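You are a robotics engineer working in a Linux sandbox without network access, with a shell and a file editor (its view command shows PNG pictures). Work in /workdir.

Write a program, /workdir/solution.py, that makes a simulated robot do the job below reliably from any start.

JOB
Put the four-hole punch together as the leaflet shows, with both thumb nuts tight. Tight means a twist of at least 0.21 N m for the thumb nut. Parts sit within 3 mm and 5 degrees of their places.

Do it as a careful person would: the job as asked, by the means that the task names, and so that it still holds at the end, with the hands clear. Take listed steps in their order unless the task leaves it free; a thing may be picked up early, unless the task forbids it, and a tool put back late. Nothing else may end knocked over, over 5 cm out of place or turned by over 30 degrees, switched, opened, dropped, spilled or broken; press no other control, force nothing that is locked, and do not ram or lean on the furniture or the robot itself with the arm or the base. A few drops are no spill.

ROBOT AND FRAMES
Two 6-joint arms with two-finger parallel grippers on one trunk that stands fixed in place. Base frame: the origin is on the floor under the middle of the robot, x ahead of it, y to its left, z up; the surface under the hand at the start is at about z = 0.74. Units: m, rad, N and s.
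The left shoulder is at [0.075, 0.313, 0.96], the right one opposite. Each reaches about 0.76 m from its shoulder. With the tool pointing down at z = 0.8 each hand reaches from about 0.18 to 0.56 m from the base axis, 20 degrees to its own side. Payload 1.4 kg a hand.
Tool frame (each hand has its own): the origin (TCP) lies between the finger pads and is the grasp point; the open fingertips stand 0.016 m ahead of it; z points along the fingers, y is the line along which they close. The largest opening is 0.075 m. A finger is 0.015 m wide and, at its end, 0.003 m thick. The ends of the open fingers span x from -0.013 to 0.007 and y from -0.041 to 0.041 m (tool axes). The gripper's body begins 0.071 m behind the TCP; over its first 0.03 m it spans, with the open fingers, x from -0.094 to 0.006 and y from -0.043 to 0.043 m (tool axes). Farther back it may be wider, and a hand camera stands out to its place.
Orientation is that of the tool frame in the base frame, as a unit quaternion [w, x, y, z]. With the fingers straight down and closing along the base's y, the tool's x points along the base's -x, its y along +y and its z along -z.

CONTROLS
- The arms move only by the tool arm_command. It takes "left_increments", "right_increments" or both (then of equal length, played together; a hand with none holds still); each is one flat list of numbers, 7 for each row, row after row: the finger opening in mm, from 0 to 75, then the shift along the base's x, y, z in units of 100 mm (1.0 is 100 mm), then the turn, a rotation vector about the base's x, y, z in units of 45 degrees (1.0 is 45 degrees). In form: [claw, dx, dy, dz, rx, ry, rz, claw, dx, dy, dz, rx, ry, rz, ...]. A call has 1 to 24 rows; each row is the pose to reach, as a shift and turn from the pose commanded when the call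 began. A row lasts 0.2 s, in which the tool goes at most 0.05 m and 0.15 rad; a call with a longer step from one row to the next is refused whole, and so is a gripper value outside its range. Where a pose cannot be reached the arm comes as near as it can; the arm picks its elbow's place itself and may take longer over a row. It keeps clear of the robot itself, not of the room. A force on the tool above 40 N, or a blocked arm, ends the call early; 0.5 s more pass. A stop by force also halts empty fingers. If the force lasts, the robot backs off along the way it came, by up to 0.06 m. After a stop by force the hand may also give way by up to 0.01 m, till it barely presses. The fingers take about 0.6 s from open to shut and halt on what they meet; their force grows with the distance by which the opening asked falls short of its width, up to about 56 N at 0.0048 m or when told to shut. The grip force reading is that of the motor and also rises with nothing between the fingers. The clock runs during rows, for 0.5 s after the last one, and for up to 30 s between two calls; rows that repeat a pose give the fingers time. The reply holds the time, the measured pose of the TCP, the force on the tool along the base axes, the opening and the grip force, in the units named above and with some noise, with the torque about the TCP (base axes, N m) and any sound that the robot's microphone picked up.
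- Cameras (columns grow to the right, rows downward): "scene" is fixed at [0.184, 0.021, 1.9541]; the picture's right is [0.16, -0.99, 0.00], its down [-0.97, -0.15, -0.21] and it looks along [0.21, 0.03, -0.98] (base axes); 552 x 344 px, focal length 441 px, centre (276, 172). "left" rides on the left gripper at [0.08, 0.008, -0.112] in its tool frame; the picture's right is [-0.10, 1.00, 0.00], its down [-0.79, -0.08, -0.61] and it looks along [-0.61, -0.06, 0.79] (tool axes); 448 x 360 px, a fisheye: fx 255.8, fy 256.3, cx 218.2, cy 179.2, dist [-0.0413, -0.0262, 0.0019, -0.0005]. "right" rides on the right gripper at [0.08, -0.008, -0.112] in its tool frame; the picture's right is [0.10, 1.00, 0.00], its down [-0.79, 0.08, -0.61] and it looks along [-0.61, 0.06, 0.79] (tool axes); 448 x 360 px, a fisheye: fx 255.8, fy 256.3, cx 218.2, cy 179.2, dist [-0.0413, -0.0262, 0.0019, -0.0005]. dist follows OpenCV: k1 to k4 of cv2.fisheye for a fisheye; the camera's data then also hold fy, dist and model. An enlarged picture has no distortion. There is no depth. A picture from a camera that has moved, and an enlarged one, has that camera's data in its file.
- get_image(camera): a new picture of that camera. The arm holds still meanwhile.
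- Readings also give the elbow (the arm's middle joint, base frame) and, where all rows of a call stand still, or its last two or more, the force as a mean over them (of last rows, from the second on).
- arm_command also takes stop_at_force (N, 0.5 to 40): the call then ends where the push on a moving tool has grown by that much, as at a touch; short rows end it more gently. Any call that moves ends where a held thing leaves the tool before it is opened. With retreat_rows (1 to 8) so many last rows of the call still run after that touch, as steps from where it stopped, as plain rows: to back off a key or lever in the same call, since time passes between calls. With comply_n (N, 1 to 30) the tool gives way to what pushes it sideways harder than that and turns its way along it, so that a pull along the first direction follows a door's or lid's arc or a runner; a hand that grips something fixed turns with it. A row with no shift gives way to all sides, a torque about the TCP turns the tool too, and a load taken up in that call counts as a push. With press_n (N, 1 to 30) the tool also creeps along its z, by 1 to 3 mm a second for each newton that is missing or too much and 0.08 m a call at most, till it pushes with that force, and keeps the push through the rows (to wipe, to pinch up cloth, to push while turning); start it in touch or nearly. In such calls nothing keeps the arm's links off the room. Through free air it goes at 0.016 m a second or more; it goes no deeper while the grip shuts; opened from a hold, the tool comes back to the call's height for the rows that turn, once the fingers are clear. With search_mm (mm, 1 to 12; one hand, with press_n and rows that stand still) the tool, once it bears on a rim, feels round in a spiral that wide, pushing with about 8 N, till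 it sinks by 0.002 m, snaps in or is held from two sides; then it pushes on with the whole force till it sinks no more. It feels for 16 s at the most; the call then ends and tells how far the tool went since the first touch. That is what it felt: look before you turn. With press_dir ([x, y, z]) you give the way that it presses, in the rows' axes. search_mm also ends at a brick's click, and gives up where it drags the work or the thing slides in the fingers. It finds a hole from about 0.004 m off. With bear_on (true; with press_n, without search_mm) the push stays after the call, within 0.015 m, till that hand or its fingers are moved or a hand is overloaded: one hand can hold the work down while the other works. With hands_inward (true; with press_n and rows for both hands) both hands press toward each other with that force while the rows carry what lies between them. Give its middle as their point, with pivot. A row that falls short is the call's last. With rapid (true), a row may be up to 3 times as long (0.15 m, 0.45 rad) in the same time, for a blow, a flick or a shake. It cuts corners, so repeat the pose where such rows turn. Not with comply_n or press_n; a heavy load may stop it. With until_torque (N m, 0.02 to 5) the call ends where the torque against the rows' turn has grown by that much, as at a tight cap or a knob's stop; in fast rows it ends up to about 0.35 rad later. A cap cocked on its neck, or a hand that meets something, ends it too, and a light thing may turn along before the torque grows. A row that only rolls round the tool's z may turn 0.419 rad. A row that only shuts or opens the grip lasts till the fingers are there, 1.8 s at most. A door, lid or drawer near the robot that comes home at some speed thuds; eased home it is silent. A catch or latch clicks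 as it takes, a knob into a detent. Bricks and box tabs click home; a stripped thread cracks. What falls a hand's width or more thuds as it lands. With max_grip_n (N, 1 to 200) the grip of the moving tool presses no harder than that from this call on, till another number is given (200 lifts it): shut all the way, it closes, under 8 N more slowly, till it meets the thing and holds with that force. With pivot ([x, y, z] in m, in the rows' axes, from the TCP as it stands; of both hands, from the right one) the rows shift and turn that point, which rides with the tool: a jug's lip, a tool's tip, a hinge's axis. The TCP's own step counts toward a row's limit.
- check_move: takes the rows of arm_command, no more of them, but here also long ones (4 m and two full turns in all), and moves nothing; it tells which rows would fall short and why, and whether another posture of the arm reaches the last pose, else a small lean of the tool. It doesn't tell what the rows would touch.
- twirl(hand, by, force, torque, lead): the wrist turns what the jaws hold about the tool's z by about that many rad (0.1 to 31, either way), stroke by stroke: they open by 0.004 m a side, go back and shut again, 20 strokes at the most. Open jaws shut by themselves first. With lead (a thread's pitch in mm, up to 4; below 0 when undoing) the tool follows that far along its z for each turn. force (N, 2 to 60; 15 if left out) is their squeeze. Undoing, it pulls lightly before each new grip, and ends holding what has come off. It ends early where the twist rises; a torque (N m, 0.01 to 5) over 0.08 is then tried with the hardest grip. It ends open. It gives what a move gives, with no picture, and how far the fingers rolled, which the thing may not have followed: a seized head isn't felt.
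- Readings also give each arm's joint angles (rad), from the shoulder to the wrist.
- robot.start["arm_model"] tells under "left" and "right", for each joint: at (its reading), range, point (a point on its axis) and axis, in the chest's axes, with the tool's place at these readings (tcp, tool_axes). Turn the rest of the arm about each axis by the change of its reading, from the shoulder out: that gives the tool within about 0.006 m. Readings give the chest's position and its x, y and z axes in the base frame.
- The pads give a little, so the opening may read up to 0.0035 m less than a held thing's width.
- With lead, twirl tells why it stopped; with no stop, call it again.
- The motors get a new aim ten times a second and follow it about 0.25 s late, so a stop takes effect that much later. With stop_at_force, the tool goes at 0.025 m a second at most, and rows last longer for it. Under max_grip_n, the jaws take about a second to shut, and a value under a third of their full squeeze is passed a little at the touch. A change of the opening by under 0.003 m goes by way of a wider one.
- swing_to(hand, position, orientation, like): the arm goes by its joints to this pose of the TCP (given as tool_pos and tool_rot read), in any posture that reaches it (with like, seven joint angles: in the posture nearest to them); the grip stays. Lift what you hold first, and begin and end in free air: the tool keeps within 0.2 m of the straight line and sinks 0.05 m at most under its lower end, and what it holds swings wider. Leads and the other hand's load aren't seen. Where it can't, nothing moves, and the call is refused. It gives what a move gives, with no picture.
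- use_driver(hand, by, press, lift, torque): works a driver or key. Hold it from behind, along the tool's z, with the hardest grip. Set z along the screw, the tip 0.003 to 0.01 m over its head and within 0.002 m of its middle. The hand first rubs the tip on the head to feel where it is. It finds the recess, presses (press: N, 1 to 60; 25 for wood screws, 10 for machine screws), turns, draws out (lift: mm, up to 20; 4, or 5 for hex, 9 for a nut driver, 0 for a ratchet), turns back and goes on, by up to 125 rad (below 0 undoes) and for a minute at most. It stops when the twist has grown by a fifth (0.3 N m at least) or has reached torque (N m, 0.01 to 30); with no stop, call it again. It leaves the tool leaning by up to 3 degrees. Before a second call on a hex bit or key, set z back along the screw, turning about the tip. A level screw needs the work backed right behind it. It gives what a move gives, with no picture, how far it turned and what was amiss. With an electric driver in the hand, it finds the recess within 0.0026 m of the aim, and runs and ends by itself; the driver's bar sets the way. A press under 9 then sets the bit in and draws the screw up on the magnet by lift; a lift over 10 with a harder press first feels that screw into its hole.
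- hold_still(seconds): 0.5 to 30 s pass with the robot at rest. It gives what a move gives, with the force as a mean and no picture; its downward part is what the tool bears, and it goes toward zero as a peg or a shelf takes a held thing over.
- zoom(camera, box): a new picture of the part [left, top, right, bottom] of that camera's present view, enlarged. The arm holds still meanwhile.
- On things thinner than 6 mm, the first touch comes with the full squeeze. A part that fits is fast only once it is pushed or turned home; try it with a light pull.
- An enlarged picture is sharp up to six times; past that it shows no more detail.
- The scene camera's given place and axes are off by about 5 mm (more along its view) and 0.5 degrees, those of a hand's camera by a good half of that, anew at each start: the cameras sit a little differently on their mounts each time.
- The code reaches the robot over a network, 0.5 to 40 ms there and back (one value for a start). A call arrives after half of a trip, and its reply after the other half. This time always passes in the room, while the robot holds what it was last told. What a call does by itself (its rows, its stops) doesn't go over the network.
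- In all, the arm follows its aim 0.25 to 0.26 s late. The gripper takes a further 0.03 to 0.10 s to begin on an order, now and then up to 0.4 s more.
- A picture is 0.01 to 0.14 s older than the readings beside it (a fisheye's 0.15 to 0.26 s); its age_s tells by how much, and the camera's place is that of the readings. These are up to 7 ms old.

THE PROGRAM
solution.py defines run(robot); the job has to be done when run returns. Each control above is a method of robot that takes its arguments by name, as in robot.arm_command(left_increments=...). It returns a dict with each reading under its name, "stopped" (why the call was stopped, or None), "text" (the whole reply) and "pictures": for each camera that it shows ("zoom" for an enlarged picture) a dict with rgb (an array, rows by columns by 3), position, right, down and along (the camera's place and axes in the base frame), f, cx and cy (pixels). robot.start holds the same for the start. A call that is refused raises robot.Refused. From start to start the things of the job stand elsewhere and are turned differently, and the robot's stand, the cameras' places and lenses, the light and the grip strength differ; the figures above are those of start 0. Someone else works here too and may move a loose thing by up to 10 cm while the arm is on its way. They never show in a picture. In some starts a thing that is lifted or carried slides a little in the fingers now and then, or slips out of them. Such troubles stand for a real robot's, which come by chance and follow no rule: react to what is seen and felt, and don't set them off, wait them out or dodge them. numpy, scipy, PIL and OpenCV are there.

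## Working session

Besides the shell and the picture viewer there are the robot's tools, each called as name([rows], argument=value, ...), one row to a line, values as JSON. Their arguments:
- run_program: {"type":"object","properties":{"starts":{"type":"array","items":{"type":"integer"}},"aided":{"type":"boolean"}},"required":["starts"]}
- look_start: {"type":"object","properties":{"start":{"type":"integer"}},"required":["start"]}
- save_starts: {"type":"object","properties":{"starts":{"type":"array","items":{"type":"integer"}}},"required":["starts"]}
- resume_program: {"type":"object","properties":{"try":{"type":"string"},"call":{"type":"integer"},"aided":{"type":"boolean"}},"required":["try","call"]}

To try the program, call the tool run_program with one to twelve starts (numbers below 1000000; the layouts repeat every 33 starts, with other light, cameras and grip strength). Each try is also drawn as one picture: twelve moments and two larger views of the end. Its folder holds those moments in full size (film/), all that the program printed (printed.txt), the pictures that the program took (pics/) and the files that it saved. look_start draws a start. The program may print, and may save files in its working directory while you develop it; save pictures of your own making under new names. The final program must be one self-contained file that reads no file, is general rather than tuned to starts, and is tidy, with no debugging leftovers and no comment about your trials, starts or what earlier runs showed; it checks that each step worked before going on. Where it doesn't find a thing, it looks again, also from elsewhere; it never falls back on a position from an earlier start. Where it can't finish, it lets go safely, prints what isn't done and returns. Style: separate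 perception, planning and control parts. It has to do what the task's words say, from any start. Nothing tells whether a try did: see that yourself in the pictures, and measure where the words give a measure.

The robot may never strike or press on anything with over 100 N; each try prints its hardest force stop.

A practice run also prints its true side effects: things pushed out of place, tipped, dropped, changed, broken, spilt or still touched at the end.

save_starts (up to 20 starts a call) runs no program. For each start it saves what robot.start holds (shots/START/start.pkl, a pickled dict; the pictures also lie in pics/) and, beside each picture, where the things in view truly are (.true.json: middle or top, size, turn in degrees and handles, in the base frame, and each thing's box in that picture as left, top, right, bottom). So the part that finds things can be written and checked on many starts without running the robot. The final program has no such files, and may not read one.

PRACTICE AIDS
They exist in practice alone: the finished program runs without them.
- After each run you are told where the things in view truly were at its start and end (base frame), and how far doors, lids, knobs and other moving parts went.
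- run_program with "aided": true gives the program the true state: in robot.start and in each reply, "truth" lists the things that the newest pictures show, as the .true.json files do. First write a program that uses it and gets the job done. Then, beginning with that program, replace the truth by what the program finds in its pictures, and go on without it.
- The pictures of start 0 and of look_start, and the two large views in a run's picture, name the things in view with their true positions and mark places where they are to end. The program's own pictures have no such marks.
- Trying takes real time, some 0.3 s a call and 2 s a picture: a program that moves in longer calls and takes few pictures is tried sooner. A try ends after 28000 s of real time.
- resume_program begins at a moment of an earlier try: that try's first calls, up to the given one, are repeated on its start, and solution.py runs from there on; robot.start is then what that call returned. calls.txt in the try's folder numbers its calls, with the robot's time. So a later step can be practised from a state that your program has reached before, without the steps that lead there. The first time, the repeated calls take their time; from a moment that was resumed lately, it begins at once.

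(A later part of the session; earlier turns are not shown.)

```bash
cd /workdir; ls; wc -l src/*.py dev/*.py exp/*.py; cat build.py; cat src/a_geometry.py src/b_shapes.py
```

```text
build.py
dev
exp
pics
runs
shots
solution.py
src
start0
   185 src/a_geometry.py
   257 src/b_shapes.py
   306 src/c_vision.py
   159 src/d_calib.py
   379 src/e_scene.py
   246 src/f_plan.py
   166 src/g_arm.py
    65 src/h_scene.py
    73 dev/boot.py
    47 dev/boot2.py
    59 dev/cal1.py
    49 dev/cal2.py
    57 dev/cal3.py
    52 dev/cal4.py
    13 dev/cal5.py
    11 dev/calv.py
    54 dev/dbg.py
    16 dev/err1.py
    30 dev/err2.py
    24 dev/err3.py
    17 dev/fing.py
    75 dev/fit0.py
    32 dev/kin.py
    10 dev/lib.py
    33 dev/meas.py
    14 dev/meas2.py
    19 dev/miss.py
    20 dev/mos.py
    43 dev/pfit.py
    20 dev/plan.py
    20 dev/plot.py
    15 dev/sheet.py
    24 dev/small.py
    51 dev/surv.py
     7 dev/truth.py
    30 dev/vis0.py
     3 exp/e1.py
    48 exp/e2.py
    17 exp/e3.py
    10 exp/lag.py
    17 exp/survey.py
  2773 total
import glob,re,sys
dbg='final' not in sys.argv
files=[a for a in sys.argv[1:] if a.endswith('.py')]
src=sorted(glob.glob('/workdir/src/[a-y]_*.py'))+(files or ['/workdir/src/z_run.py'])
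out=[]
for f in src:
    L=[l for l in open(f).read().rstrip('\n').split('\n') if not re.match(r'from [a-z]_\w+ import',l) and (dbg or not l.endswith('#DBG'))]
    out.append('\n'.join(L).strip('\n'))
    if dbg and len(out)==1: out.append(open('/workdir/dev/dbg.py').read())
s='\n\n\n'.join(out)+'\n'
open('/workdir/solution.py','w').write(s); compile(s,'solution.py','exec'); print(len(s.split('\n')),'lines')
"""Assemble the four-hole punch as its leaflet shows.

The program has five parts: geometry (poses, the arms' kinematics and the shapes
of all things), perception, planning, control, and the job itself.  Poses are
4 x 4 matrices in the base frame; lengths are in metres.
"""
import copy
import itertools
from dataclasses import dataclass, field
from functools import cache, cached_property

import cv2
import numpy as np
from scipy import ndimage
from scipy.spatial.transform import Rotation

# =============================================================================
# Geometry
# =============================================================================

MM = 1e-3
TABLE = 0.74
UP = np.array([0.0, 0.0, 1.0])
FINGERS_DOWN = np.diag([-1.0, 1.0, -1.0])


def turn(vector):
    """Rotation matrices of rotation vectors."""
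    vector = np.asarray(vector, float)
    matrices = Rotation.from_rotvec(vector.reshape(-1, 3)).as_matrix()
    return matrices.reshape(vector.shape[:-1] + (3, 3))


def turn_vector(matrix):
    """Rotation vectors of rotation matrices."""
    vectors = Rotation.from_matrix(matrix[..., :3, :3].reshape(-1, 3, 3)).as_rotvec()
    return vectors.reshape(matrix.shape[:-2] + (3,))


def about(axis, angle):
    """Rotation matrices about the x (0), y (1) or z (2) axis."""
    angle = np.asarray(angle, float)
    i, j = (axis + 1) % 3, (axis + 2) % 3
    matrix = np.zeros(angle.shape + (3, 3))
    matrix[..., axis, axis] = 1
    matrix[..., i, i] = matrix[..., j, j] = np.cos(angle)
    matrix[..., j, i] = np.sin(angle)
    matrix[..., i, j] = -np.sin(angle)
    return matrix


def pose(rotation=np.eye(3), position=(0, 0, 0)):
    rotation, position = np.asarray(rotation), np.asarray(position)
    matrix = np.zeros(np.broadcast_shapes(rotation.shape[:-2], position.shape[:-1]) + (4, 4))
    matrix[..., :3, :3], matrix[..., :3, 3], matrix[..., 3, 3] = rotation, position, 1
    return matrix


def shift(vector):
    return pose(position=vector)


def rotate(rotation, vector):
    return (rotation[..., :3, :3] @ np.asarray(vector, float)[..., None])[..., 0]


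def inverse(matrix):
    back = np.swapaxes(matrix[..., :3, :3], -1, -2)
    return pose(back, -rotate(back, matrix[..., :3, 3]))


def carry(matrix, points):
    """Points given in the frame of a pose, in the frame that the pose is given in."""
    return np.asarray(points) @ matrix[:3, :3].T + matrix[:3, 3]


def twisted(matrix, twist):
    """The pose turned about its own origin by twist[:3] and shifted by twist[3:]."""
    return pose(turn(twist[..., :3]) @ matrix[..., :3, :3], matrix[..., :3, 3] + twist[..., 3:])


def twist_between(start, end):
    rotation = end[..., :3, :3] @ np.swapaxes(start[..., :3, :3], -1, -2)
    return np.concatenate([turn_vector(rotation), end[..., :3, 3] - start[..., :3, 3]], -1)


def raised(matrix, height):
    return shift(np.multiply.outer(height, UP)) @ matrix


def on_table(x, y, yaw):
    return pose(about(2, yaw), np.stack(np.broadcast_arrays(x, y, TABLE), -1))


def yaw_of(matrix):
    return np.arctan2(matrix[..., 1, 0], matrix[..., 0, 0])


def tool_rotation(yaw, pitch):
    """Fingers down and closing level; with a pitch their tips point toward the yaw."""
    return about(2, yaw) @ about(1, -np.asarray(pitch, float)) @ FINGERS_DOWN


def unit(vector):
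    return vector / (np.linalg.norm(vector, axis=-1, keepdims=True) + 1e-12)


def rotation_onto(start, end):
    """The least rotation that takes one unit vector to another."""
    axis = np.cross(start, end)
    sine = np.linalg.norm(axis, axis=-1, keepdims=True)
    axis = np.where(sine > 1e-9, unit(axis), [1.0, 0.0, 0.0])
    return turn(axis * np.arctan2(sine, np.sum(start * end, -1, keepdims=True)))


def angle_between(a, b):
    return np.arccos(np.clip(np.sum(unit(a) * unit(b), -1), -1, 1))


def wrap(angle):
    return (angle + np.pi) % (2 * np.pi) - np.pi


def grid(*axes):
    """All combinations of the values, one in each row."""
    return np.stack(np.meshgrid(*axes, indexing="ij"), -1).reshape(-1, len(axes))


class Kinematics:
    """Closed-form kinematics of one arm.

    A posture is (azimuth, shoulder, elbow, wrist pitch, wrist swing, roll), the
    same for both arms, with the elbow at zero when it is straight.
    """

    JOINTS = [0, 1, 3, 4, 5, 6]

    def __init__(self, model, chest):
        at, limits, points, axes = (np.array(model[key], float)[self.JOINTS]
                                    for key in ("at", "range", "point", "axis"))
        tool_axes = np.array(model["tool_axes"], float).T
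        outward = unit(np.cross(axes[1], UP))
        links = np.diff(points, axis=0) @ np.array([outward, UP]).T
        self.shoulder = np.r_[points[0, :2], points[1, 2]] + chest
        self.offset = links[0, 0]
        self.upper, self.fore = np.linalg.norm(links[1:3], axis=1)
        self.bend = at[1] + at[2] - np.arctan2(*links[2])
        pitch = at[1:4].sum()
        self.drop = links[3] @ [np.sin(pitch), np.cos(pitch)]
        wrist = points[3] + self.drop * (np.sin(pitch) * outward + np.cos(pitch) * UP)
        self.tool = tool_axes.T @ (np.array(model["tcp"]) - wrist)
        self.signs = np.sign([axes[0, 2], 1, 1, 1, axes[4] @ outward, -axes[5] @ tool_axes[:, 2]])
        self.zeros = np.array([0, 0, self.bend, 0, np.pi / 2, 0])
        self.low, self.high = np.sort((limits.T - self.zeros) * self.signs, axis=0)

    def readings(self, posture):
        """The seven joint angles as the robot counts them."""
        return np.insert(posture * self.signs + self.zeros, 2, 0.0)

    def forward(self, posture):
        azimuth, lean, elbow, wrist, swing, roll = np.moveaxis(posture, -1, 0)
        pitch = lean + elbow + self.bend + wrist
        links = ((self.upper, lean), (self.fore, lean + elbow), (self.drop, pitch))
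        out = self.offset + sum(length * np.sin(angle) for length, angle in links)
        up = sum(length * np.cos(angle) for length, angle in links)
        rotation = (about(2, azimuth) @ about(1, pitch - np.pi) @ about(0, swing)
                    @ about(2, roll) @ FINGERS_DOWN)
        centre = self.shoulder + np.stack([out * np.cos(azimuth), out * np.sin(azimuth), up], -1)
        return pose(rotation, centre + rotation @ self.tool)

    def backward(self, tool):
        """The posture for a tool pose; beyond reach its elbow is straight."""
        x, y, z = np.moveaxis(tool[..., :3, 3] - tool[..., :3, :3] @ self.tool - self.shoulder, -1, 0)
        azimuth = np.arctan2(y, x)
        hand = about(2, -azimuth) @ tool[..., :3, :3] @ FINGERS_DOWN
        pitch = np.pi + np.arctan2(hand[..., 0, 2], hand[..., 2, 2])
        swing = np.arcsin(np.clip(-hand[..., 1, 2], -1, 1))
        roll = np.arctan2(hand[..., 1, 0], hand[..., 1, 1])
        out = np.hypot(x, y) - self.offset - self.drop * np.sin(pitch)
        up = z - self.drop * np.cos(pitch)
        cosine = (out ** 2 + up ** 2 - self.upper ** 2 - self.fore ** 2) / (2 * self.upper * self.fore)
        elbow = np.arccos(np.clip(cosine, -1, 1))
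        lean = np.arctan2(out, up) - np.arctan2(self.fore * np.sin(elbow),
                                                self.upper + self.fore * np.cos(elbow))
        return np.stack([azimuth, lean, elbow, pitch - lean - elbow - self.bend, swing, roll], -1)
from a_geometry import *  #DBG


class Shape:
    """A solid made of boxes and upright cylinders, with the rims of its holes and other lines.

    Boxes are (x0, x1, y0, y1, z0, z1), cylinders (x, y, z0, z1, radius), rims
    (x, y, z, radius) and lines pairs of points, all in millimetres.
    """

    def __init__(self, boxes=(), cylinders=(), rims=(), lines=()):
        self.boxes = np.reshape(boxes, (-1, 3, 2)) * MM
        self.cylinders = np.reshape(cylinders, (-1, 5)) * MM
        self.rims = np.reshape(rims, (-1, 4)) * MM
        self.lines = np.reshape(lines, (-1, 2, 3)) * MM

    @staticmethod
    def _line(start, end):
        count = int(3 * np.sqrt(np.linalg.norm(end - start) / MM)) + 1
        points = start + np.outer((np.arange(count) + 0.5) / count, np.subtract(end, start))
        return points, np.tile(np.subtract(end, start) / count, (count, 1))

    @staticmethod
    def _circle(x, y, z, radius):
        count = int(np.clip(radius / MM * 5, 20, 48))
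        angle = np.arange(count) * 2 * np.pi / count
        spoke = radius * np.c_[np.cos(angle), np.sin(angle), 0 * angle]
        return [x, y, z] + spoke, np.cross(UP, spoke) * 2 * np.pi / count

    @cached_property
    def _fixed_edges(self):
        edges = [self._circle(*rim) for rim in self.rims] + [self._line(*line) for line in self.lines]
        for x, y, bottom, top, radius in self.cylinders:
            edges += [self._circle(x, y, bottom, radius), self._circle(x, y, top, radius)]
        for box in self.boxes:
            for a, b in itertools.combinations(grid(*box), 2):
                if np.count_nonzero(a != b) == 1:
                    edges.append(self._line(a, b))
        return edges

    def edges(self, eye):
        """Points on the edges seen from the eye, and the step along the edge at each."""
        edges = list(self._fixed_edges)
        for x, y, bottom, top, radius in self.cylinders:
            bearing = np.arctan2(eye[1] - y, eye[0] - x)
            spread = np.arccos(min(1, radius / np.hypot(eye[0] - x, eye[1] - y)))
            for angle in (bearing - spread, bearing + spread):
                side = np.array([x + radius * np.cos(angle), y + radius * np.sin(angle), 0])
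                edges.append(self._line(side + bottom * UP, side + top * UP))
        points, steps = (np.vstack(part) for part in zip(*edges))
        seen = ~self.hides(points, eye)
        return points[seen], steps[seen]

    def hides(self, points, eye, margin=-0.15 * MM):
        """Which points lie behind the solid, grown by the margin, as seen from the eye."""
        ray = eye - points
        ray = np.where(np.abs(ray) < 1e-9, 1e-9, ray)
        hidden = np.zeros(len(points), bool)
        for box in self.boxes:
            a, b = (box[:, 0] - margin - points) / ray, (box[:, 1] + margin - points) / ray
            enter, leave = np.minimum(a, b).max(1), np.maximum(a, b).min(1)
            hidden |= (leave > np.maximum(enter, 0)) & (enter < 1)
        square = ray[:, 0] ** 2 + ray[:, 1] ** 2
        for x, y, bottom, top, radius in self.cylinders:
            dx, dy = points[:, 0] - x, points[:, 1] - y
            middle = -(dx * ray[:, 0] + dy * ray[:, 1]) / square
            reach = middle ** 2 - (dx ** 2 + dy ** 2 - (radius + margin) ** 2) / square
            half = np.sqrt(np.maximum(reach, 0))
            a, b = (bottom - margin - points[:, 2]) / ray[:, 2], (top + margin - points[:, 2]) / ray[:, 2]
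            enter = np.maximum(middle - half, np.minimum(a, b))
            leave = np.minimum(middle + half, np.maximum(a, b))
            hidden |= (reach > 0) & (leave > np.maximum(enter, 0)) & (enter < 1)
        return hidden

    @cached_property
    def pieces(self):
        """The corner points of each convex piece; tall boxes come in slices."""
        pieces = []
        for x, y, (bottom, top) in self.boxes:
            levels = np.linspace(bottom, top, 2 + int((top - bottom) / (25 * MM)))
            pieces += [grid(x, y, pair) for pair in zip(levels, levels[1:])]
        return pieces + [np.vstack([self._circle(x, y, z, radius)[0] for z in (bottom, top)])
                         for x, y, bottom, top, radius in self.cylinders]

    @cached_property
    def corners(self):
        return np.vstack(self.pieces)

    @cached_property
    def skin(self):
        """Points all over the surface, a good centimetre apart."""
        points = []
        for box in self.boxes:
            block = grid(*[np.linspace(low, high, 2 + int((high - low) / (13 * MM))) for low, high in box])
            points.append(block[np.isclose(block[..., None], box).any((1, 2))])
        for x, y, bottom, top, radius in self.cylinders:
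            points += [self._circle(x, y, z, radius)[0][::3]
                       for z in np.linspace(bottom, top, 2 + int((top - bottom) / (13 * MM)))]
        return np.vstack(points)

    @cached_property
    def bounds(self):
        return grid(*zip(self.corners.min(0), self.corners.max(0)))

    @cached_property
    def middle(self):
        return self.bounds.mean(0)

    @cached_property
    def height(self):
        return self.corners[:, 2].max()


# What a pixel can show.
HIDDEN, BARE, BLUE, YELLOW, RED, WOOD, STEEL, BLACK = range(8)


@dataclass(frozen=True, eq=False)
class Kind:
    """A sort of thing: its shape, the materials it may show, and how it is held.

    The fingers close on the width, with their tips at the grip height above its lower face.
    """

    name: str
    shape: Shape
    materials: tuple
    count: int = 1
    width: float = 0.0
    grip: float = 0.0
    reversible: bool = False

    @property
    def small(self):
        return not len(self.shape.boxes)


# The frame of a bar lies under the middle of its row of holes, with x along the row.
HOLES = (-120, -40, 40, 120)
STUDS = (-158, 158)
BASE = Kind("base", Shape([(-180, 180, -58, 32, 0, 16)], [(x, 0, 16, 65, 3.95) for x in STUDS],
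                          [(x, 0, 16, 5.3) for x in HOLES]), (BLUE, STEEL, BLACK), 1, 90 * MM)
BED = Kind("paper bed", Shape([(-172, 172, -36, 22, 0, 10), (-140, 140, 14.3, 22, 10, 18.5)], (),
                              [(x, 0, 10, 9.85) for x in HOLES] + [(x, 0, 10, 4.8) for x in STUDS]),
           (YELLOW, WOOD), 1, 58 * MM, 2.5 * MM)
GUIDE = Kind("guide bar", Shape([(-172, 172, -13, 13, 0, 16)], (),
                                [(x, 0, 16, 9) for x in HOLES] + [(x, 0, 13, 3.3) for x in HOLES]
                                + [(x, 0, 16, 4.8) for x in STUDS]),
             (STEEL, BLACK, BLUE), 1, 26 * MM, 3 * MM, True)
HANDLE = Kind("handle bar", Shape([(-138, 138, -15.5, 15.5, 0, 20)]), (RED, WOOD), 1, 31 * MM, 3 * MM, True)

# The frame of a small part lies in the middle of its lower face, with z along its axis.
DIE = Kind("die", Shape((), [(0, 0, 0, 7, 5), (0, 0, 7, 17, 9)], [(0, 0, 0, 3.15), (0, 0, 17, 3.15)]),
           (STEEL, BLACK), 4, 18 * MM, 9 * MM)
COLLAR = Kind("collar", Shape((), [(0, 0, 0, 12, 11)], [(0, 0, 0, 4.6), (0, 0, 12, 4.6)]),
              (BLACK, STEEL), 2, 22 * MM, 3 * MM, True)
NUT = Kind("thumb nut", Shape((), [(0, 0, 0, 4, 8), (0, 0, 4, 13, 14)], [(0, 0, 0, 4), (0, 0, 13, 4)]),
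           (YELLOW, WOOD, BLACK), 2, 28 * MM, 4 * MM)
SPRING = Kind("spring", Shape((), [(0, 0, 0, 26, 7.5)]), (YELLOW, WOOD, BLACK), 4, 15 * MM, 11 * MM, True)
PIN = Kind("pin", Shape((), [(0, 0, 0, 37, 3), (0, 0, 37, 49, 8)]), (BLACK, STEEL), 4, 16 * MM, 39 * MM)
BARS = (BASE, BED, GUIDE, HANDLE)
SMALL_PARTS = (DIE, COLLAR, NUT, SPRING, PIN)

# What else stands on the table.
SLOTS = (-50, 0, 50, 100)
PLATE = (-125, 125, -45, 45, 0, 5)
DIE_RACK = Kind("die rack", Shape([PLATE, (-75, 125, -41, -6.5, 5, 13)], [(x, 25, 5, 22, 3.5) for x in SLOTS],
                                  [(x, -24, 13, 5.3) for x in SLOTS]), (WOOD,))
PIN_RACK = Kind("pin rack", Shape([PLATE, (-75, 125, -17, 17, 5, 27)], (), [(x, 0, 27, 3.4) for x in SLOTS]),
                (WOOD,))
LEAFLET = Kind("leaflet", Shape([(0, 3, -210, 210, 0, 297)], lines=(
    [((0, -200, z), (0, 200, z)) for z in (94, 186)] + [((0, y, 94), (0, y, 280)) for y in (-100.5, 0, 100.5)]
    + [((0, -194, z), (0, -60, z)) for z in (28, 62)] + [((0, y, 28), (0, y, 62)) for y in (-194, -60)])),
    (BLUE, YELLOW, RED, WOOD, STEEL, BLACK))
LEAFLET_LEAN = pose(about(1, 0.51))
TRUNK = Kind("robot", Shape([(-200, 167, -435, 435, 0, 66)], [(60, y, 66, 280, 55) for y in (-300, 300)]),
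             (BLUE, STEEL, BLACK))


@dataclass(eq=False)
class Thing:
    """Something at a place; once it is seated it belongs to the punch."""

    kind: Kind
    place: np.ndarray
    seated: bool = False

    @property
    def shape(self):
        return self.kind.shape

    @property
    def middle(self):
        return carry(self.place, self.shape.middle)

    @property
    def bounds(self):
        return carry(self.place, self.shape.bounds)

    @property
    def corners(self):
        return carry(self.place, self.shape.corners)

    @property
    def pieces(self):
        return [carry(self.place, piece) for piece in self.shape.pieces]

    @property
    def tilt(self):
        return angle_between(self.place[:3, 2], UP)

    def hides(self, points, eye, margin=0.8 * MM):
        back = inverse(self.place)
        return self.shape.hides(carry(back, points), carry(back, eye), margin)

    def contains(self, points, margin):
        return self.hides(points, points + 1e-6, margin)


class Gripper:
    """The hand's shape in the tool frame."""

    # Sections of a finger from its tip back: z, x of the far edge, x of the near edge, thickness.
    SECTIONS = np.array([(16, -7, 6, 2.8), (0, -19, 6.5, 5.5), (-10, -28, 7, 7.5), (-25, -45, 7, 14),
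                         (-40, -70, 7, 21), (-50, -96, 7, 25), (-62, -96, 7, 26)]) * MM
    BODY = Shape([(-96, 7, -46, 46, -84, -60), (-92, -60, -16, 16, -115, -85), (-15, 85, -5, 5, -128, -117)],
                 [(-44, 0, -190, -85, 31)])
    CAMERA = Shape([(-14, 14, -14, 14, -24, 0)])

    @classmethod
    def finger_pieces(cls, opening):
        pieces = []
        for side in (-1, 1):
            rings = [grid([far, near], side * (opening / 2 + np.array([0, thickness])), [z])
                     for z, far, near, thickness in cls.SECTIONS]
            pieces += [np.vstack(pair) for pair in zip(rings, rings[1:])]
        return pieces

    @classmethod
    def finger_skin(cls, opening):
        points = []
        for z in np.array([16, 13, 10, 6, 2, -3, -9, -16, -24, -32, -41, -50]) * MM:
            far, near, thickness = (np.interp(-z, -cls.SECTIONS[:, 0], cls.SECTIONS[:, i]) for i in (1, 2, 3))
            across = np.linspace(far, near, 4 + int((near - far) / (16 * MM)))
            points.append(grid(across, np.outer([-1, 1], [opening / 2, opening / 2 + thickness]).ravel(), [z]))
        return np.vstack(points)

    @classmethod
    def body_skin(cls, mount):
        return np.vstack([cls.BODY.skin, carry(mount, cls.CAMERA.skin)])

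    @staticmethod
    def finger_outline(opening):
        """The edges of both fingers that stand out in the hand's camera."""
        corners = np.array([(-45, 0, -35), (-6.5, 0, 16), (5.5, 0, 16), (5.5, 2.5, 16), (6, 7, -10), (6.5, 15, -29)])
        chains = [(corners + [0, opening / MM / 2, 0]) * [1, side, 1] for side in (-1, 1)]
        return Shape(lines=[line for chain in chains for line in zip(chain, chain[1:])])
```

```bash
cd /workdir; cat src/c_vision.py src/d_calib.py
```

```text
from b_shapes import *  #DBG


# =============================================================================
# Perception: pictures, colours and edges
# =============================================================================

def paint_hull(image, pixels, value):
    cv2.fillConvexPoly(image, cv2.convexHull(np.round(pixels * 8).astype(np.int32)), value, shift=3)


class View:
    """An enlarged picture with its camera's pose, the table's colour in it and a mask of the hand."""

    DIRECTIONS = 8

    def __init__(self, picture, camera, table=None, hand=()):
        self.rgb = np.asarray(picture["rgb"])
        self.focal = float(picture["f"])
        self.centre = np.array([picture["cx"], picture["cy"]]) - 0.5
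        self.camera = camera
        self.table = table
        self.masked = self.silhouette(hand, 2 + 0.006 * self.focal)
        self._edge_maps = {}

    def crop(self, points, margin):
        """The part of the view within a margin, in metres, around some points."""
        pixels, size = self.project(points), np.array(self.rgb.shape[1::-1])
        spare = margin / self.pixel_size(np.mean(points, 0)) + 8
        low = np.clip(pixels.min(0) - spare, 0, size - 32).astype(int)
        high = np.clip(pixels.max(0) + spare, low + 32, size).astype(int)
        window = np.s_[low[1]:high[1], low[0]:high[0]]
        cx, cy = self.centre - low + 0.5
        part = View(dict(rgb=self.rgb[window], f=self.focal, cx=cx, cy=cy), self.camera, self.table)
        part.masked = self.masked[window]
        if self.table is not None:
            part.materials = self.materials[window]
        return part

    def nudged(self, pixels):
        """The view with all that it projects moved by so many pixels."""
        view = copy.copy(self)
        view.centre = self.centre + pixels
        return view

    @property
    def eye(self):
        return self.camera[:3, 3]

    def local(self, points):
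        return (np.asarray(points) - self.eye) @ self.camera[:3, :3]

    def project(self, points):
        local = self.local(points)
        return self.centre + self.focal * local[..., :2] / np.maximum(local[..., 2:], 5 * MM)

    def rays(self, pixels):
        slopes = (np.asarray(pixels, float) - self.centre) / self.focal
        return unit(np.concatenate([slopes, np.ones_like(slopes[..., :1])], -1) @ self.camera[:3, :3].T)

    def ground(self, pixels, height):
        """Where the pixels' rays meet the level plane at that height."""
        rays = self.rays(pixels)
        return self.eye + rays * ((height - self.eye[2]) / np.minimum(rays[..., 2:], -1e-3))

    def pixel_size(self, point):
        return max(self.local(point)[2], 0.02) / self.focal

    def takes_in(self, thing):
        """Whether some of a thing may lie in the picture."""
        pixels = self.project(thing.bounds)
        return (pixels.min(0) < self.rgb.shape[1::-1]).all() and (pixels.max(0) > 0).all()

    def silhouette(self, pieces, margin=0):
        """A mask of convex pieces, grown by the margin in pixels."""
        mask = np.zeros(self.rgb.shape[:2], np.uint8)
        for corners in pieces:
            if self.local(corners)[:, 2].max() > 5 * MM:
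                paint_hull(mask, self.project(corners), 1)
        size = 2 * int(round(margin)) + 1
        return cv2.dilate(mask, np.ones((size, size), np.uint8)) > 0

    def shows(self, pixels):
        """Which pixels lie inside the picture and not on the hand."""
        height, width = self.rgb.shape[:2]
        inside = (pixels > 2).all(-1) & (pixels < [width - 3, height - 3]).all(-1)
        return inside & ~self.at(self.masked, pixels)

    def at(self, image, pixels):
        """The values of a picture-sized array at the nearest pixels."""
        columns = np.clip(pixels[..., 0] + 0.5, 0, image.shape[1] - 1).astype(int)
        rows = np.clip(pixels[..., 1] + 0.5, 0, image.shape[0] - 1).astype(int)
        return image[rows, columns]

    @cached_property
    def materials(self):
        """The material at each pixel, judged by its colour against the table's."""
        tone = np.log((cv2.GaussianBlur(self.rgb, (0, 0), 0.8).astype(np.float32) + 6) / np.float32(self.table + 6))
        tone = cv2.transform(tone, np.float32([[1, 0, -1], [1, -1, 0], [1 / 3, 1 / 3, 1 / 3]]))
        samples = tone[::6, ::6].reshape(-1, 3)
        bare = (np.abs(samples) < [0.15, 0.1, 0.6]).all(1)
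        if bare.mean() > 0.2:
            tone -= np.median(samples[bare], 0)
        warm, red, light = cv2.split(tone)
        materials = np.full(warm.shape, BARE, np.uint8)
        materials[(warm < -0.1) | (light > 0.45)] = STEEL
        materials[(light < -0.8) & (warm < 0.12)] = BLACK
        materials[(warm < -0.38) & (red < -0.15) & (light < -0.25)] = BLUE
        materials[(warm > 0.25) & (red > 0.11)] = WOOD
        materials[(warm > 0.22) & (red < 0.33 * warm)] = YELLOW
        materials[(red > 0.45) & (red > 0.7 * warm)] = RED
        materials[self.masked] = HIDDEN
        return materials

    def unexplained(self, things):
        """The materials, with those that known things account for hidden."""
        materials = self.materials.copy()
        for thing in things:
            if thing.kind.materials == (WOOD,) or not self.takes_in(thing):
                continue
            margin = min(2.5 * MM / self.pixel_size(thing.middle), 10) + 1
            covered = self.silhouette(thing.pieces, margin)
            own = np.isin(np.arange(8), thing.kind.materials + (BARE,))
            materials[covered] = np.where(own, HIDDEN, np.arange(8))[materials[covered]]
        return materials

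    @cached_property
    def smooth(self):
        return cv2.GaussianBlur(np.sqrt(self.rgb.astype(np.float32) / 255), (0, 0), 0.8)

    @cached_property
    def _gradient(self):
        """The strength of the edge at each pixel, and twice its direction as a unit vector."""
        gx = cv2.Sobel(self.smooth, cv2.CV_32F, 1, 0, scale=1 / 8)
        gy = cv2.Sobel(self.smooth, cv2.CV_32F, 0, 1, scale=1 / 8)
        add = np.ones((1, 3), np.float32)
        cosine, sine = cv2.transform(gx * gx - gy * gy, add), cv2.transform(2 * gx * gy, add)
        square = cv2.magnitude(cosine, sine) + 1e-12
        return np.sqrt(square), cosine / square, sine / square

    @cached_property
    def faint(self):
        """The strength of an edge that just stands out from the grain."""
        return max(0.008, 2.5 * float(np.median(self._gradient[0][::4, ::4])))

    def edge_maps(self, scale):
        """For each direction, a map (shrunk by the scale) of how near such an edge lies."""
        if scale not in self._edge_maps:
            strength, cosine, sine = self._gradient
            clear = strength ** 2 / (strength ** 2 + (2 * self.faint) ** 2)
            maps = []
            for angle in np.arange(self.DIRECTIONS) * 2 * np.pi / self.DIRECTIONS:
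                agree = np.maximum(cosine * float(np.cos(angle)) + sine * float(np.sin(angle)), 0)
                pooled = cv2.dilate(clear * agree ** 3, np.ones((scale, scale), np.uint8),
                                    anchor=(0, 0))[::scale, ::scale]
                maps.append(cv2.GaussianBlur(pooled, (3, 3), 0.7))
            self._edge_maps[scale] = np.array(maps)
        return self._edge_maps[scale]

    def nearest_edges(self, pixels, normals, reach):
        """The offset along each normal to the most likely edge, and that edge's strength."""
        steps = np.arange(-np.ceil(reach) - 2, np.ceil(reach) + 3)
        lines = (pixels[:, None] + normals[:, None] * steps[:, None]).astype(np.float32)
        profile = cv2.remap(self.smooth, lines[..., 0], lines[..., 1], cv2.INTER_LINEAR,
                            borderMode=cv2.BORDER_REPLICATE)
        slope = np.sqrt(np.square(profile[:, 2:] - profile[:, :-2]).sum(2)) / 2
        before, here, after = slope[:, :-2], slope[:, 1:-1], slope[:, 2:]
        merit = np.sqrt(here) * np.exp(-0.5 * (steps[2:-2] / reach) ** 2) * (here >= before) * (here >= after)
        index = np.arange(len(pixels)), merit.argmax(1)
        before, here, after = before[index], here[index], after[index]
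        offsets = steps[2:-2][index[1]] + 0.5 * (before - after) / np.minimum(before - 2 * here + after, -1e-9)
        _, cosine, sine = self._gradient
        found = pixels + normals * offsets[:, None]
        agree = (self.at(cosine, found) * (normals[:, 0] ** 2 - normals[:, 1] ** 2)
                 + self.at(sine, found) * 2 * normals[:, 0] * normals[:, 1])
        return offsets, here * (merit[index] > 0) * (agree > 0.5)


@dataclass
class Trace:
    """The points of a shape's edges that one view can show."""

    view: View
    points: np.ndarray
    pixels: np.ndarray
    normals: np.ndarray
    lengths: np.ndarray

    @classmethod
    def of(cls, view, shape, place, others=()):
        points, steps = shape.edges(carry(inverse(place), view.eye))
        points, steps = carry(place, points), steps @ place[:3, :3].T
        keep = view.shows(view.project(points)) & (view.local(points)[:, 2] > 0.02)
        points, steps = points[keep], steps[keep]
        for other in others:
            if len(points) and view.takes_in(other):
                keep = ~other.hides(points, view.eye)
                points, steps = points[keep], steps[keep]
        along = view.project(points + steps / 2) - view.project(points - steps / 2)
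        return cls(view, points, view.project(points), unit(along)[:, ::-1] * [-1, 1],
                   np.linalg.norm(along, axis=1))

    def thinned(self, most):
        step = 1 + len(self.points) // most
        return Trace(self.view, self.points[::step], self.pixels[::step], self.normals[::step],
                     self.lengths[::step] * step)

    def support(self, pixels, tolerance):
        """The length of edge that the picture bears out, for each of many places of the points."""
        scale = int(np.clip(np.ceil(tolerance / self.view.pixel_size(self.points.mean(0))), 2, 12))
        maps = self.view.edge_maps(scale)
        angles = np.arctan2(self.normals[:, 1], self.normals[:, 0])
        bins = np.round(angles / np.pi * len(maps)).astype(int) % len(maps)
        cells = np.clip((pixels + 0.5) / scale, 0, np.array(maps.shape[:0:-1]) - 1).astype(int)
        return maps[bins, cells[..., 1], cells[..., 0]] @ self.lengths

    def gradient(self):
        """How far each point moves along its normal, in pixels, for a shift in space."""
        local = self.view.local(self.points)
        slope = (self.normals * local[:, :2]).sum(1) / local[:, 2]
        return (np.c_[self.normals, -slope] * self.view.focal / local[:, 2:]) @ self.view.camera[:3, :3].T


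@dataclass
class Fit:
    """A pose found from edges, how well they fix it, and the share of them that was there."""

    place: np.ndarray
    information: np.ndarray
    share: float
    length: float


def edge_scores(views, shape, place, twists, step, others=()):
    """How well the pictures' edges agree with the shape at each of many nearby poses."""
    total, weight = np.zeros(len(twists)), 1e-9
    moves = twisted(place, twists) @ inverse(place)
    for view in views:
        trace = Trace.of(view, shape, place, others).thinned(250)
        if len(trace.points):
            points = trace.points @ moves[:, :3, :3].transpose(0, 2, 1) + moves[:, None, :3, 3]
            total += trace.support(view.project(points), step)
            weight += trace.lengths.sum()
    return total / weight


def refine(views, shape, place, spread, reach, others=(), expected=None):
    """Fit a shape's pose to the edges that lie within reach of it.

    The spread holds the standard deviations, in turn and shift, of the pose around the expected one.
    """
    expected = place if expected is None else expected
    prior = np.diag(1 / np.asarray(spread, float) ** 2)
    fit = Fit(place, np.zeros((6, 6)), 0.0, 0.0)
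    for part in (1, 0.6, 0.35, 0.2, 0):
        rows = []
        for view in views:
            trace = Trace.of(view, shape, fit.place, others)
            if len(trace.points):
                size = view.pixel_size(trace.points.mean(0))
                span = max(2.0, part * reach / size)
                offsets, strengths = view.nearest_edges(trace.pixels, trace.normals, span)
                gradient = trace.gradient()
                trust = np.clip(strengths / view.faint - 0.7, 0, 2) / 2
                rows.append(np.c_[np.cross(trace.points - fit.place[:3, 3], gradient), gradient, offsets,
                                  trust, trace.lengths, np.full(len(trust), span), np.full(len(trust), size)])
        if not rows:
            break
        rows = np.vstack(rows)
        jacobian, (offsets, trust, lengths, spans, sizes) = rows[:, :6], rows[:, 6:].T
        pull = prior @ twist_between(fit.place, expected)
        twist = np.zeros(6)
        for softness in (1.0, 0.5, 0.3, 0.25, 0.25):
            errors = offsets - jacobian @ twist
            weights = trust * lengths / 8 / (1 + (errors / np.maximum(0.7, softness * spans)) ** 2)
            information = jacobian.T @ (jacobian * weights[:, None])
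            twist = np.linalg.solve(information + prior, jacobian.T @ (weights * offsets) + pull)
        found = (trust > 0.15) & (np.abs(errors) < np.maximum(1.2, 0.35 * MM / sizes))
        fit = Fit(twisted(fit.place, twist), information, lengths @ found / lengths.sum(), lengths @ sizes)
    return fit


def locate(views, shape, place, spread, reach, others=(), swing=0.0, level=True):
    """Find a shape that lies within reach of a pose, turned about z by no more than the swing."""
    while reach > 2.5 * MM:
        step = reach / 5
        shifts = np.arange(-5, 6) * step
        count = int(np.ceil(swing * 0.12 / step))
        twists = grid([0], [0], np.linspace(-swing, swing, 2 * count + 1), shifts, shifts, [0] if level else shifts)
        scores = edge_scores(views, shape, place, twists, step, others)
        scores *= 1 - 0.03 * np.sum(twists[:, 3:] ** 2, 1) / reach ** 2
        place = twisted(place, twists[scores.argmax()])
        reach, swing = 1.1 * step, swing / max(count, 1)
    return refine(views, shape, place, spread, max(reach, 2 * MM), others)


def table_colour(views):
    """The colour of the table: the commonest light one over its middle."""
    spots = grid(np.linspace(0.28, 0.66, 40), np.linspace(-0.55, 0.55, 100), [TABLE])
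    colours = []
    for view in views:
        pixels = view.project(spots)
        colours.append(view.at(view.rgb, pixels[view.shows(pixels)]).astype(float))
    colours = np.vstack(colours)
    brightness = colours.sum(1)
    return np.median(colours[brightness >= np.percentile(brightness, 50)], 0)
from c_vision import *  #DBG


# =============================================================================
# Perception: where the hands truly are
# =============================================================================

class ArmModel:
    """Maps the tool pose that an arm reads to the true one, and back.

    The errors are six joint offsets, the sag of the three pitch joints with reach,
    a shift of the whole arm, and a small twist of the tool.  The mount is the pose
    of the hand's camera in the tool frame, and table the table's colour in its pictures.
    """

    USUAL = np.r_[[0] * 6, 0.024, 0.012, 0.012, [0] * 9]
    SPREAD = np.r_[0.008, 0.012, 0.012, 0.07, 0.035, 0.045, [0.012] * 3, [0.03] * 3, [0.006] * 3, [0.0015] * 3]

    def __init__(self, kinematics, mount):
        self.kinematics = kinematics
        self.mount = mount
        self.errors = self.USUAL.copy()
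        self.table = None

    def miss_in_middle(self, errors):
        """How far off the position reads in the middle of the arm's range, where it is nearly true."""
        middle = pose(FINGERS_DOWN, [0.42, 0.6 * self.kinematics.shoulder[1], 0.85])
        return self.from_posture(self.kinematics.backward(middle), errors)[..., :3, 3] - middle[:3, 3]

    def _offsets(self, posture, errors):
        pitch = posture[..., 1:4].sum(-1) + self.kinematics.bend
        wrist = 0.15 * np.sin(pitch)
        elbow = wrist + self.kinematics.fore * np.sin(posture[..., 1] + posture[..., 2])
        shoulder = elbow + self.kinematics.upper * np.sin(posture[..., 1])
        levers = np.stack([0 * wrist, shoulder - 0.45, elbow - 0.3, wrist - 0.04, 0 * wrist, 0 * wrist], -1)
        return errors[..., :6] + levers * errors[..., 5:11]

    @staticmethod
    def _tool_twist(errors):
        return pose(turn(errors[..., 12:15]), errors[..., 15:18])

    def from_posture(self, posture, errors=None):
        errors = self.errors if errors is None else errors
        tool = self.kinematics.forward(posture + self._offsets(posture, errors))
        return shift(errors[..., 9:12]) @ tool @ self._tool_twist(errors)

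    def true(self, read):
        return self.from_posture(self.kinematics.backward(read))

    def posture(self, true):
        """The posture to command for a true tool pose."""
        bent = self.kinematics.backward(shift(-self.errors[9:12]) @ true @ inverse(self._tool_twist(self.errors)))
        posture = bent - self._offsets(bent - self.errors[:6], self.errors)
        posture[..., 2] = np.where(bent[..., 2] > 0, posture[..., 2], -1.0)
        return posture

    def read(self, true):
        return self.kinematics.forward(self.posture(true))


@dataclass
class Shot:
    """Enlarged pictures taken by a hand's camera in one posture."""

    model: ArmModel
    posture: np.ndarray
    opening: float
    pictures: list

    @property
    def tool(self):
        return self.model.from_posture(self.posture)

    @cached_property
    def _views(self):
        hand = Gripper.finger_pieces(self.opening) + Gripper.BODY.pieces[:1]
        return [View(picture, self.model.mount, hand=hand) for picture in self.pictures]

    def views(self):
        """The pictures, placed by the arm's model as it now stands."""
        for view in self._views:
            view.camera, view.table = self.tool @ self.model.mount, self.model.table
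        return self._views


def views_of(shots):
    return [view for shot in shots for view in shot.views()]


def fit_mount(shot):
    """Correct the camera's mount by where it sees the fingers; False if they were not seen."""
    views = [View(picture, shot.model.mount) for picture in shot.pictures]
    fit = locate(views, Gripper.finger_outline(shot.opening), pose(), [0.004] * 6, 11 * MM, level=False)
    log('mount', twist_between(pose(), fit.place) * 1e3, '%.2f' % fit.share)  #DBG
    if fit.share > 0.6:
        shot.model.mount = inverse(fit.place) @ shot.model.mount
    return fit.share > 0.6


@dataclass
class Sighting:
    """The pose of a bar in a hand's camera, with the weights of its six errors."""

    model: ArmModel
    posture: np.ndarray
    thing: Thing
    seen: np.ndarray
    weights: np.ndarray

    @classmethod
    def of(cls, model, posture, thing, camera, fit):
        lever = np.cross(np.eye(3), fit.place[:3, 3] - camera[:3, 3])
        spread = np.block([[np.eye(3), np.zeros((3, 3))], [lever.T, np.eye(3)]]) * np.repeat([0.003, 0.0008], 3)
        information = np.linalg.solve(np.eye(6) + fit.information @ spread @ spread.T, fit.information)
        values, vectors = np.linalg.eigh((information + information.T) / 2)
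        weights = (vectors * np.sqrt(np.maximum(values, 0))).T @ np.kron(np.eye(2), camera[:3, :3])
        return cls(model, posture, thing, inverse(camera) @ fit.place, weights)


def calibrate(models, sightings):
    """Adjust the arms' errors and the bars' places until they agree with all sightings.

    Returns how far off each sighting remains, in standard deviations.
    """
    things = list({id(s.thing): s.thing for s in sightings}.values())
    size = len(ArmModel.SPREAD)
    scale = np.r_[np.tile(ArmModel.SPREAD, len(models)), np.tile([0.2, 0.2, 1.0], len(things))]
    values = np.r_[np.concatenate([model.errors for model in models]),
                   np.concatenate([[*thing.place[:2, 3], yaw_of(thing.place)] for thing in things])]
    centre = np.r_[np.tile(ArmModel.USUAL, len(models)), values[size * len(models):]]
    which = np.array([[thing is s.thing for thing in things].index(True) for s in sightings])
    postures, seen, weights = (np.array([getattr(s, key) for s in sightings])
                               for key in ("posture", "seen", "weights"))

    def misfits(batch):
        cameras = np.zeros((len(batch), len(sightings), 4, 4))
        priors = [(batch - centre) / scale]
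        for index, model in enumerate(models):
            errors = batch[:, index * size:(index + 1) * size]
            own = np.array([s.model is model for s in sightings])
            if own.any():
                cameras[:, own] = model.from_posture(postures[own], errors[:, None]) @ model.mount
            priors.append(model.miss_in_middle(errors) / (7 * MM))
        places = batch[:, size * len(models):].reshape(len(batch), -1, 3)[:, which]
        twists = twist_between(seen, inverse(cameras) @ on_table(*np.moveaxis(places, -1, 0)))
        return (weights @ twists[..., None])[..., 0], np.hstack(priors)

    nudges = 1e-5 * np.vstack([np.zeros(len(scale)), np.diag(scale)])
    for tolerance in (100, 10, 4, 3):
        errors, priors = misfits(values + nudges)
        off = np.linalg.norm(errors[0], axis=1)
        rows = np.hstack([(errors / np.hypot(1, off / tolerance)[:, None]).reshape(len(nudges), -1), priors])
        jacobian = (rows[1:] - rows[0]).T / 1e-5
        values = values - scale * np.linalg.solve(jacobian.T @ jacobian, jacobian.T @ rows[0])
    for index, model in enumerate(models):
        model.errors = values[index * size:(index + 1) * size]
    for thing, place in zip(things, values[size * len(models):].reshape(-1, 3)):
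        thing.place = on_table(*place)
    return off
```

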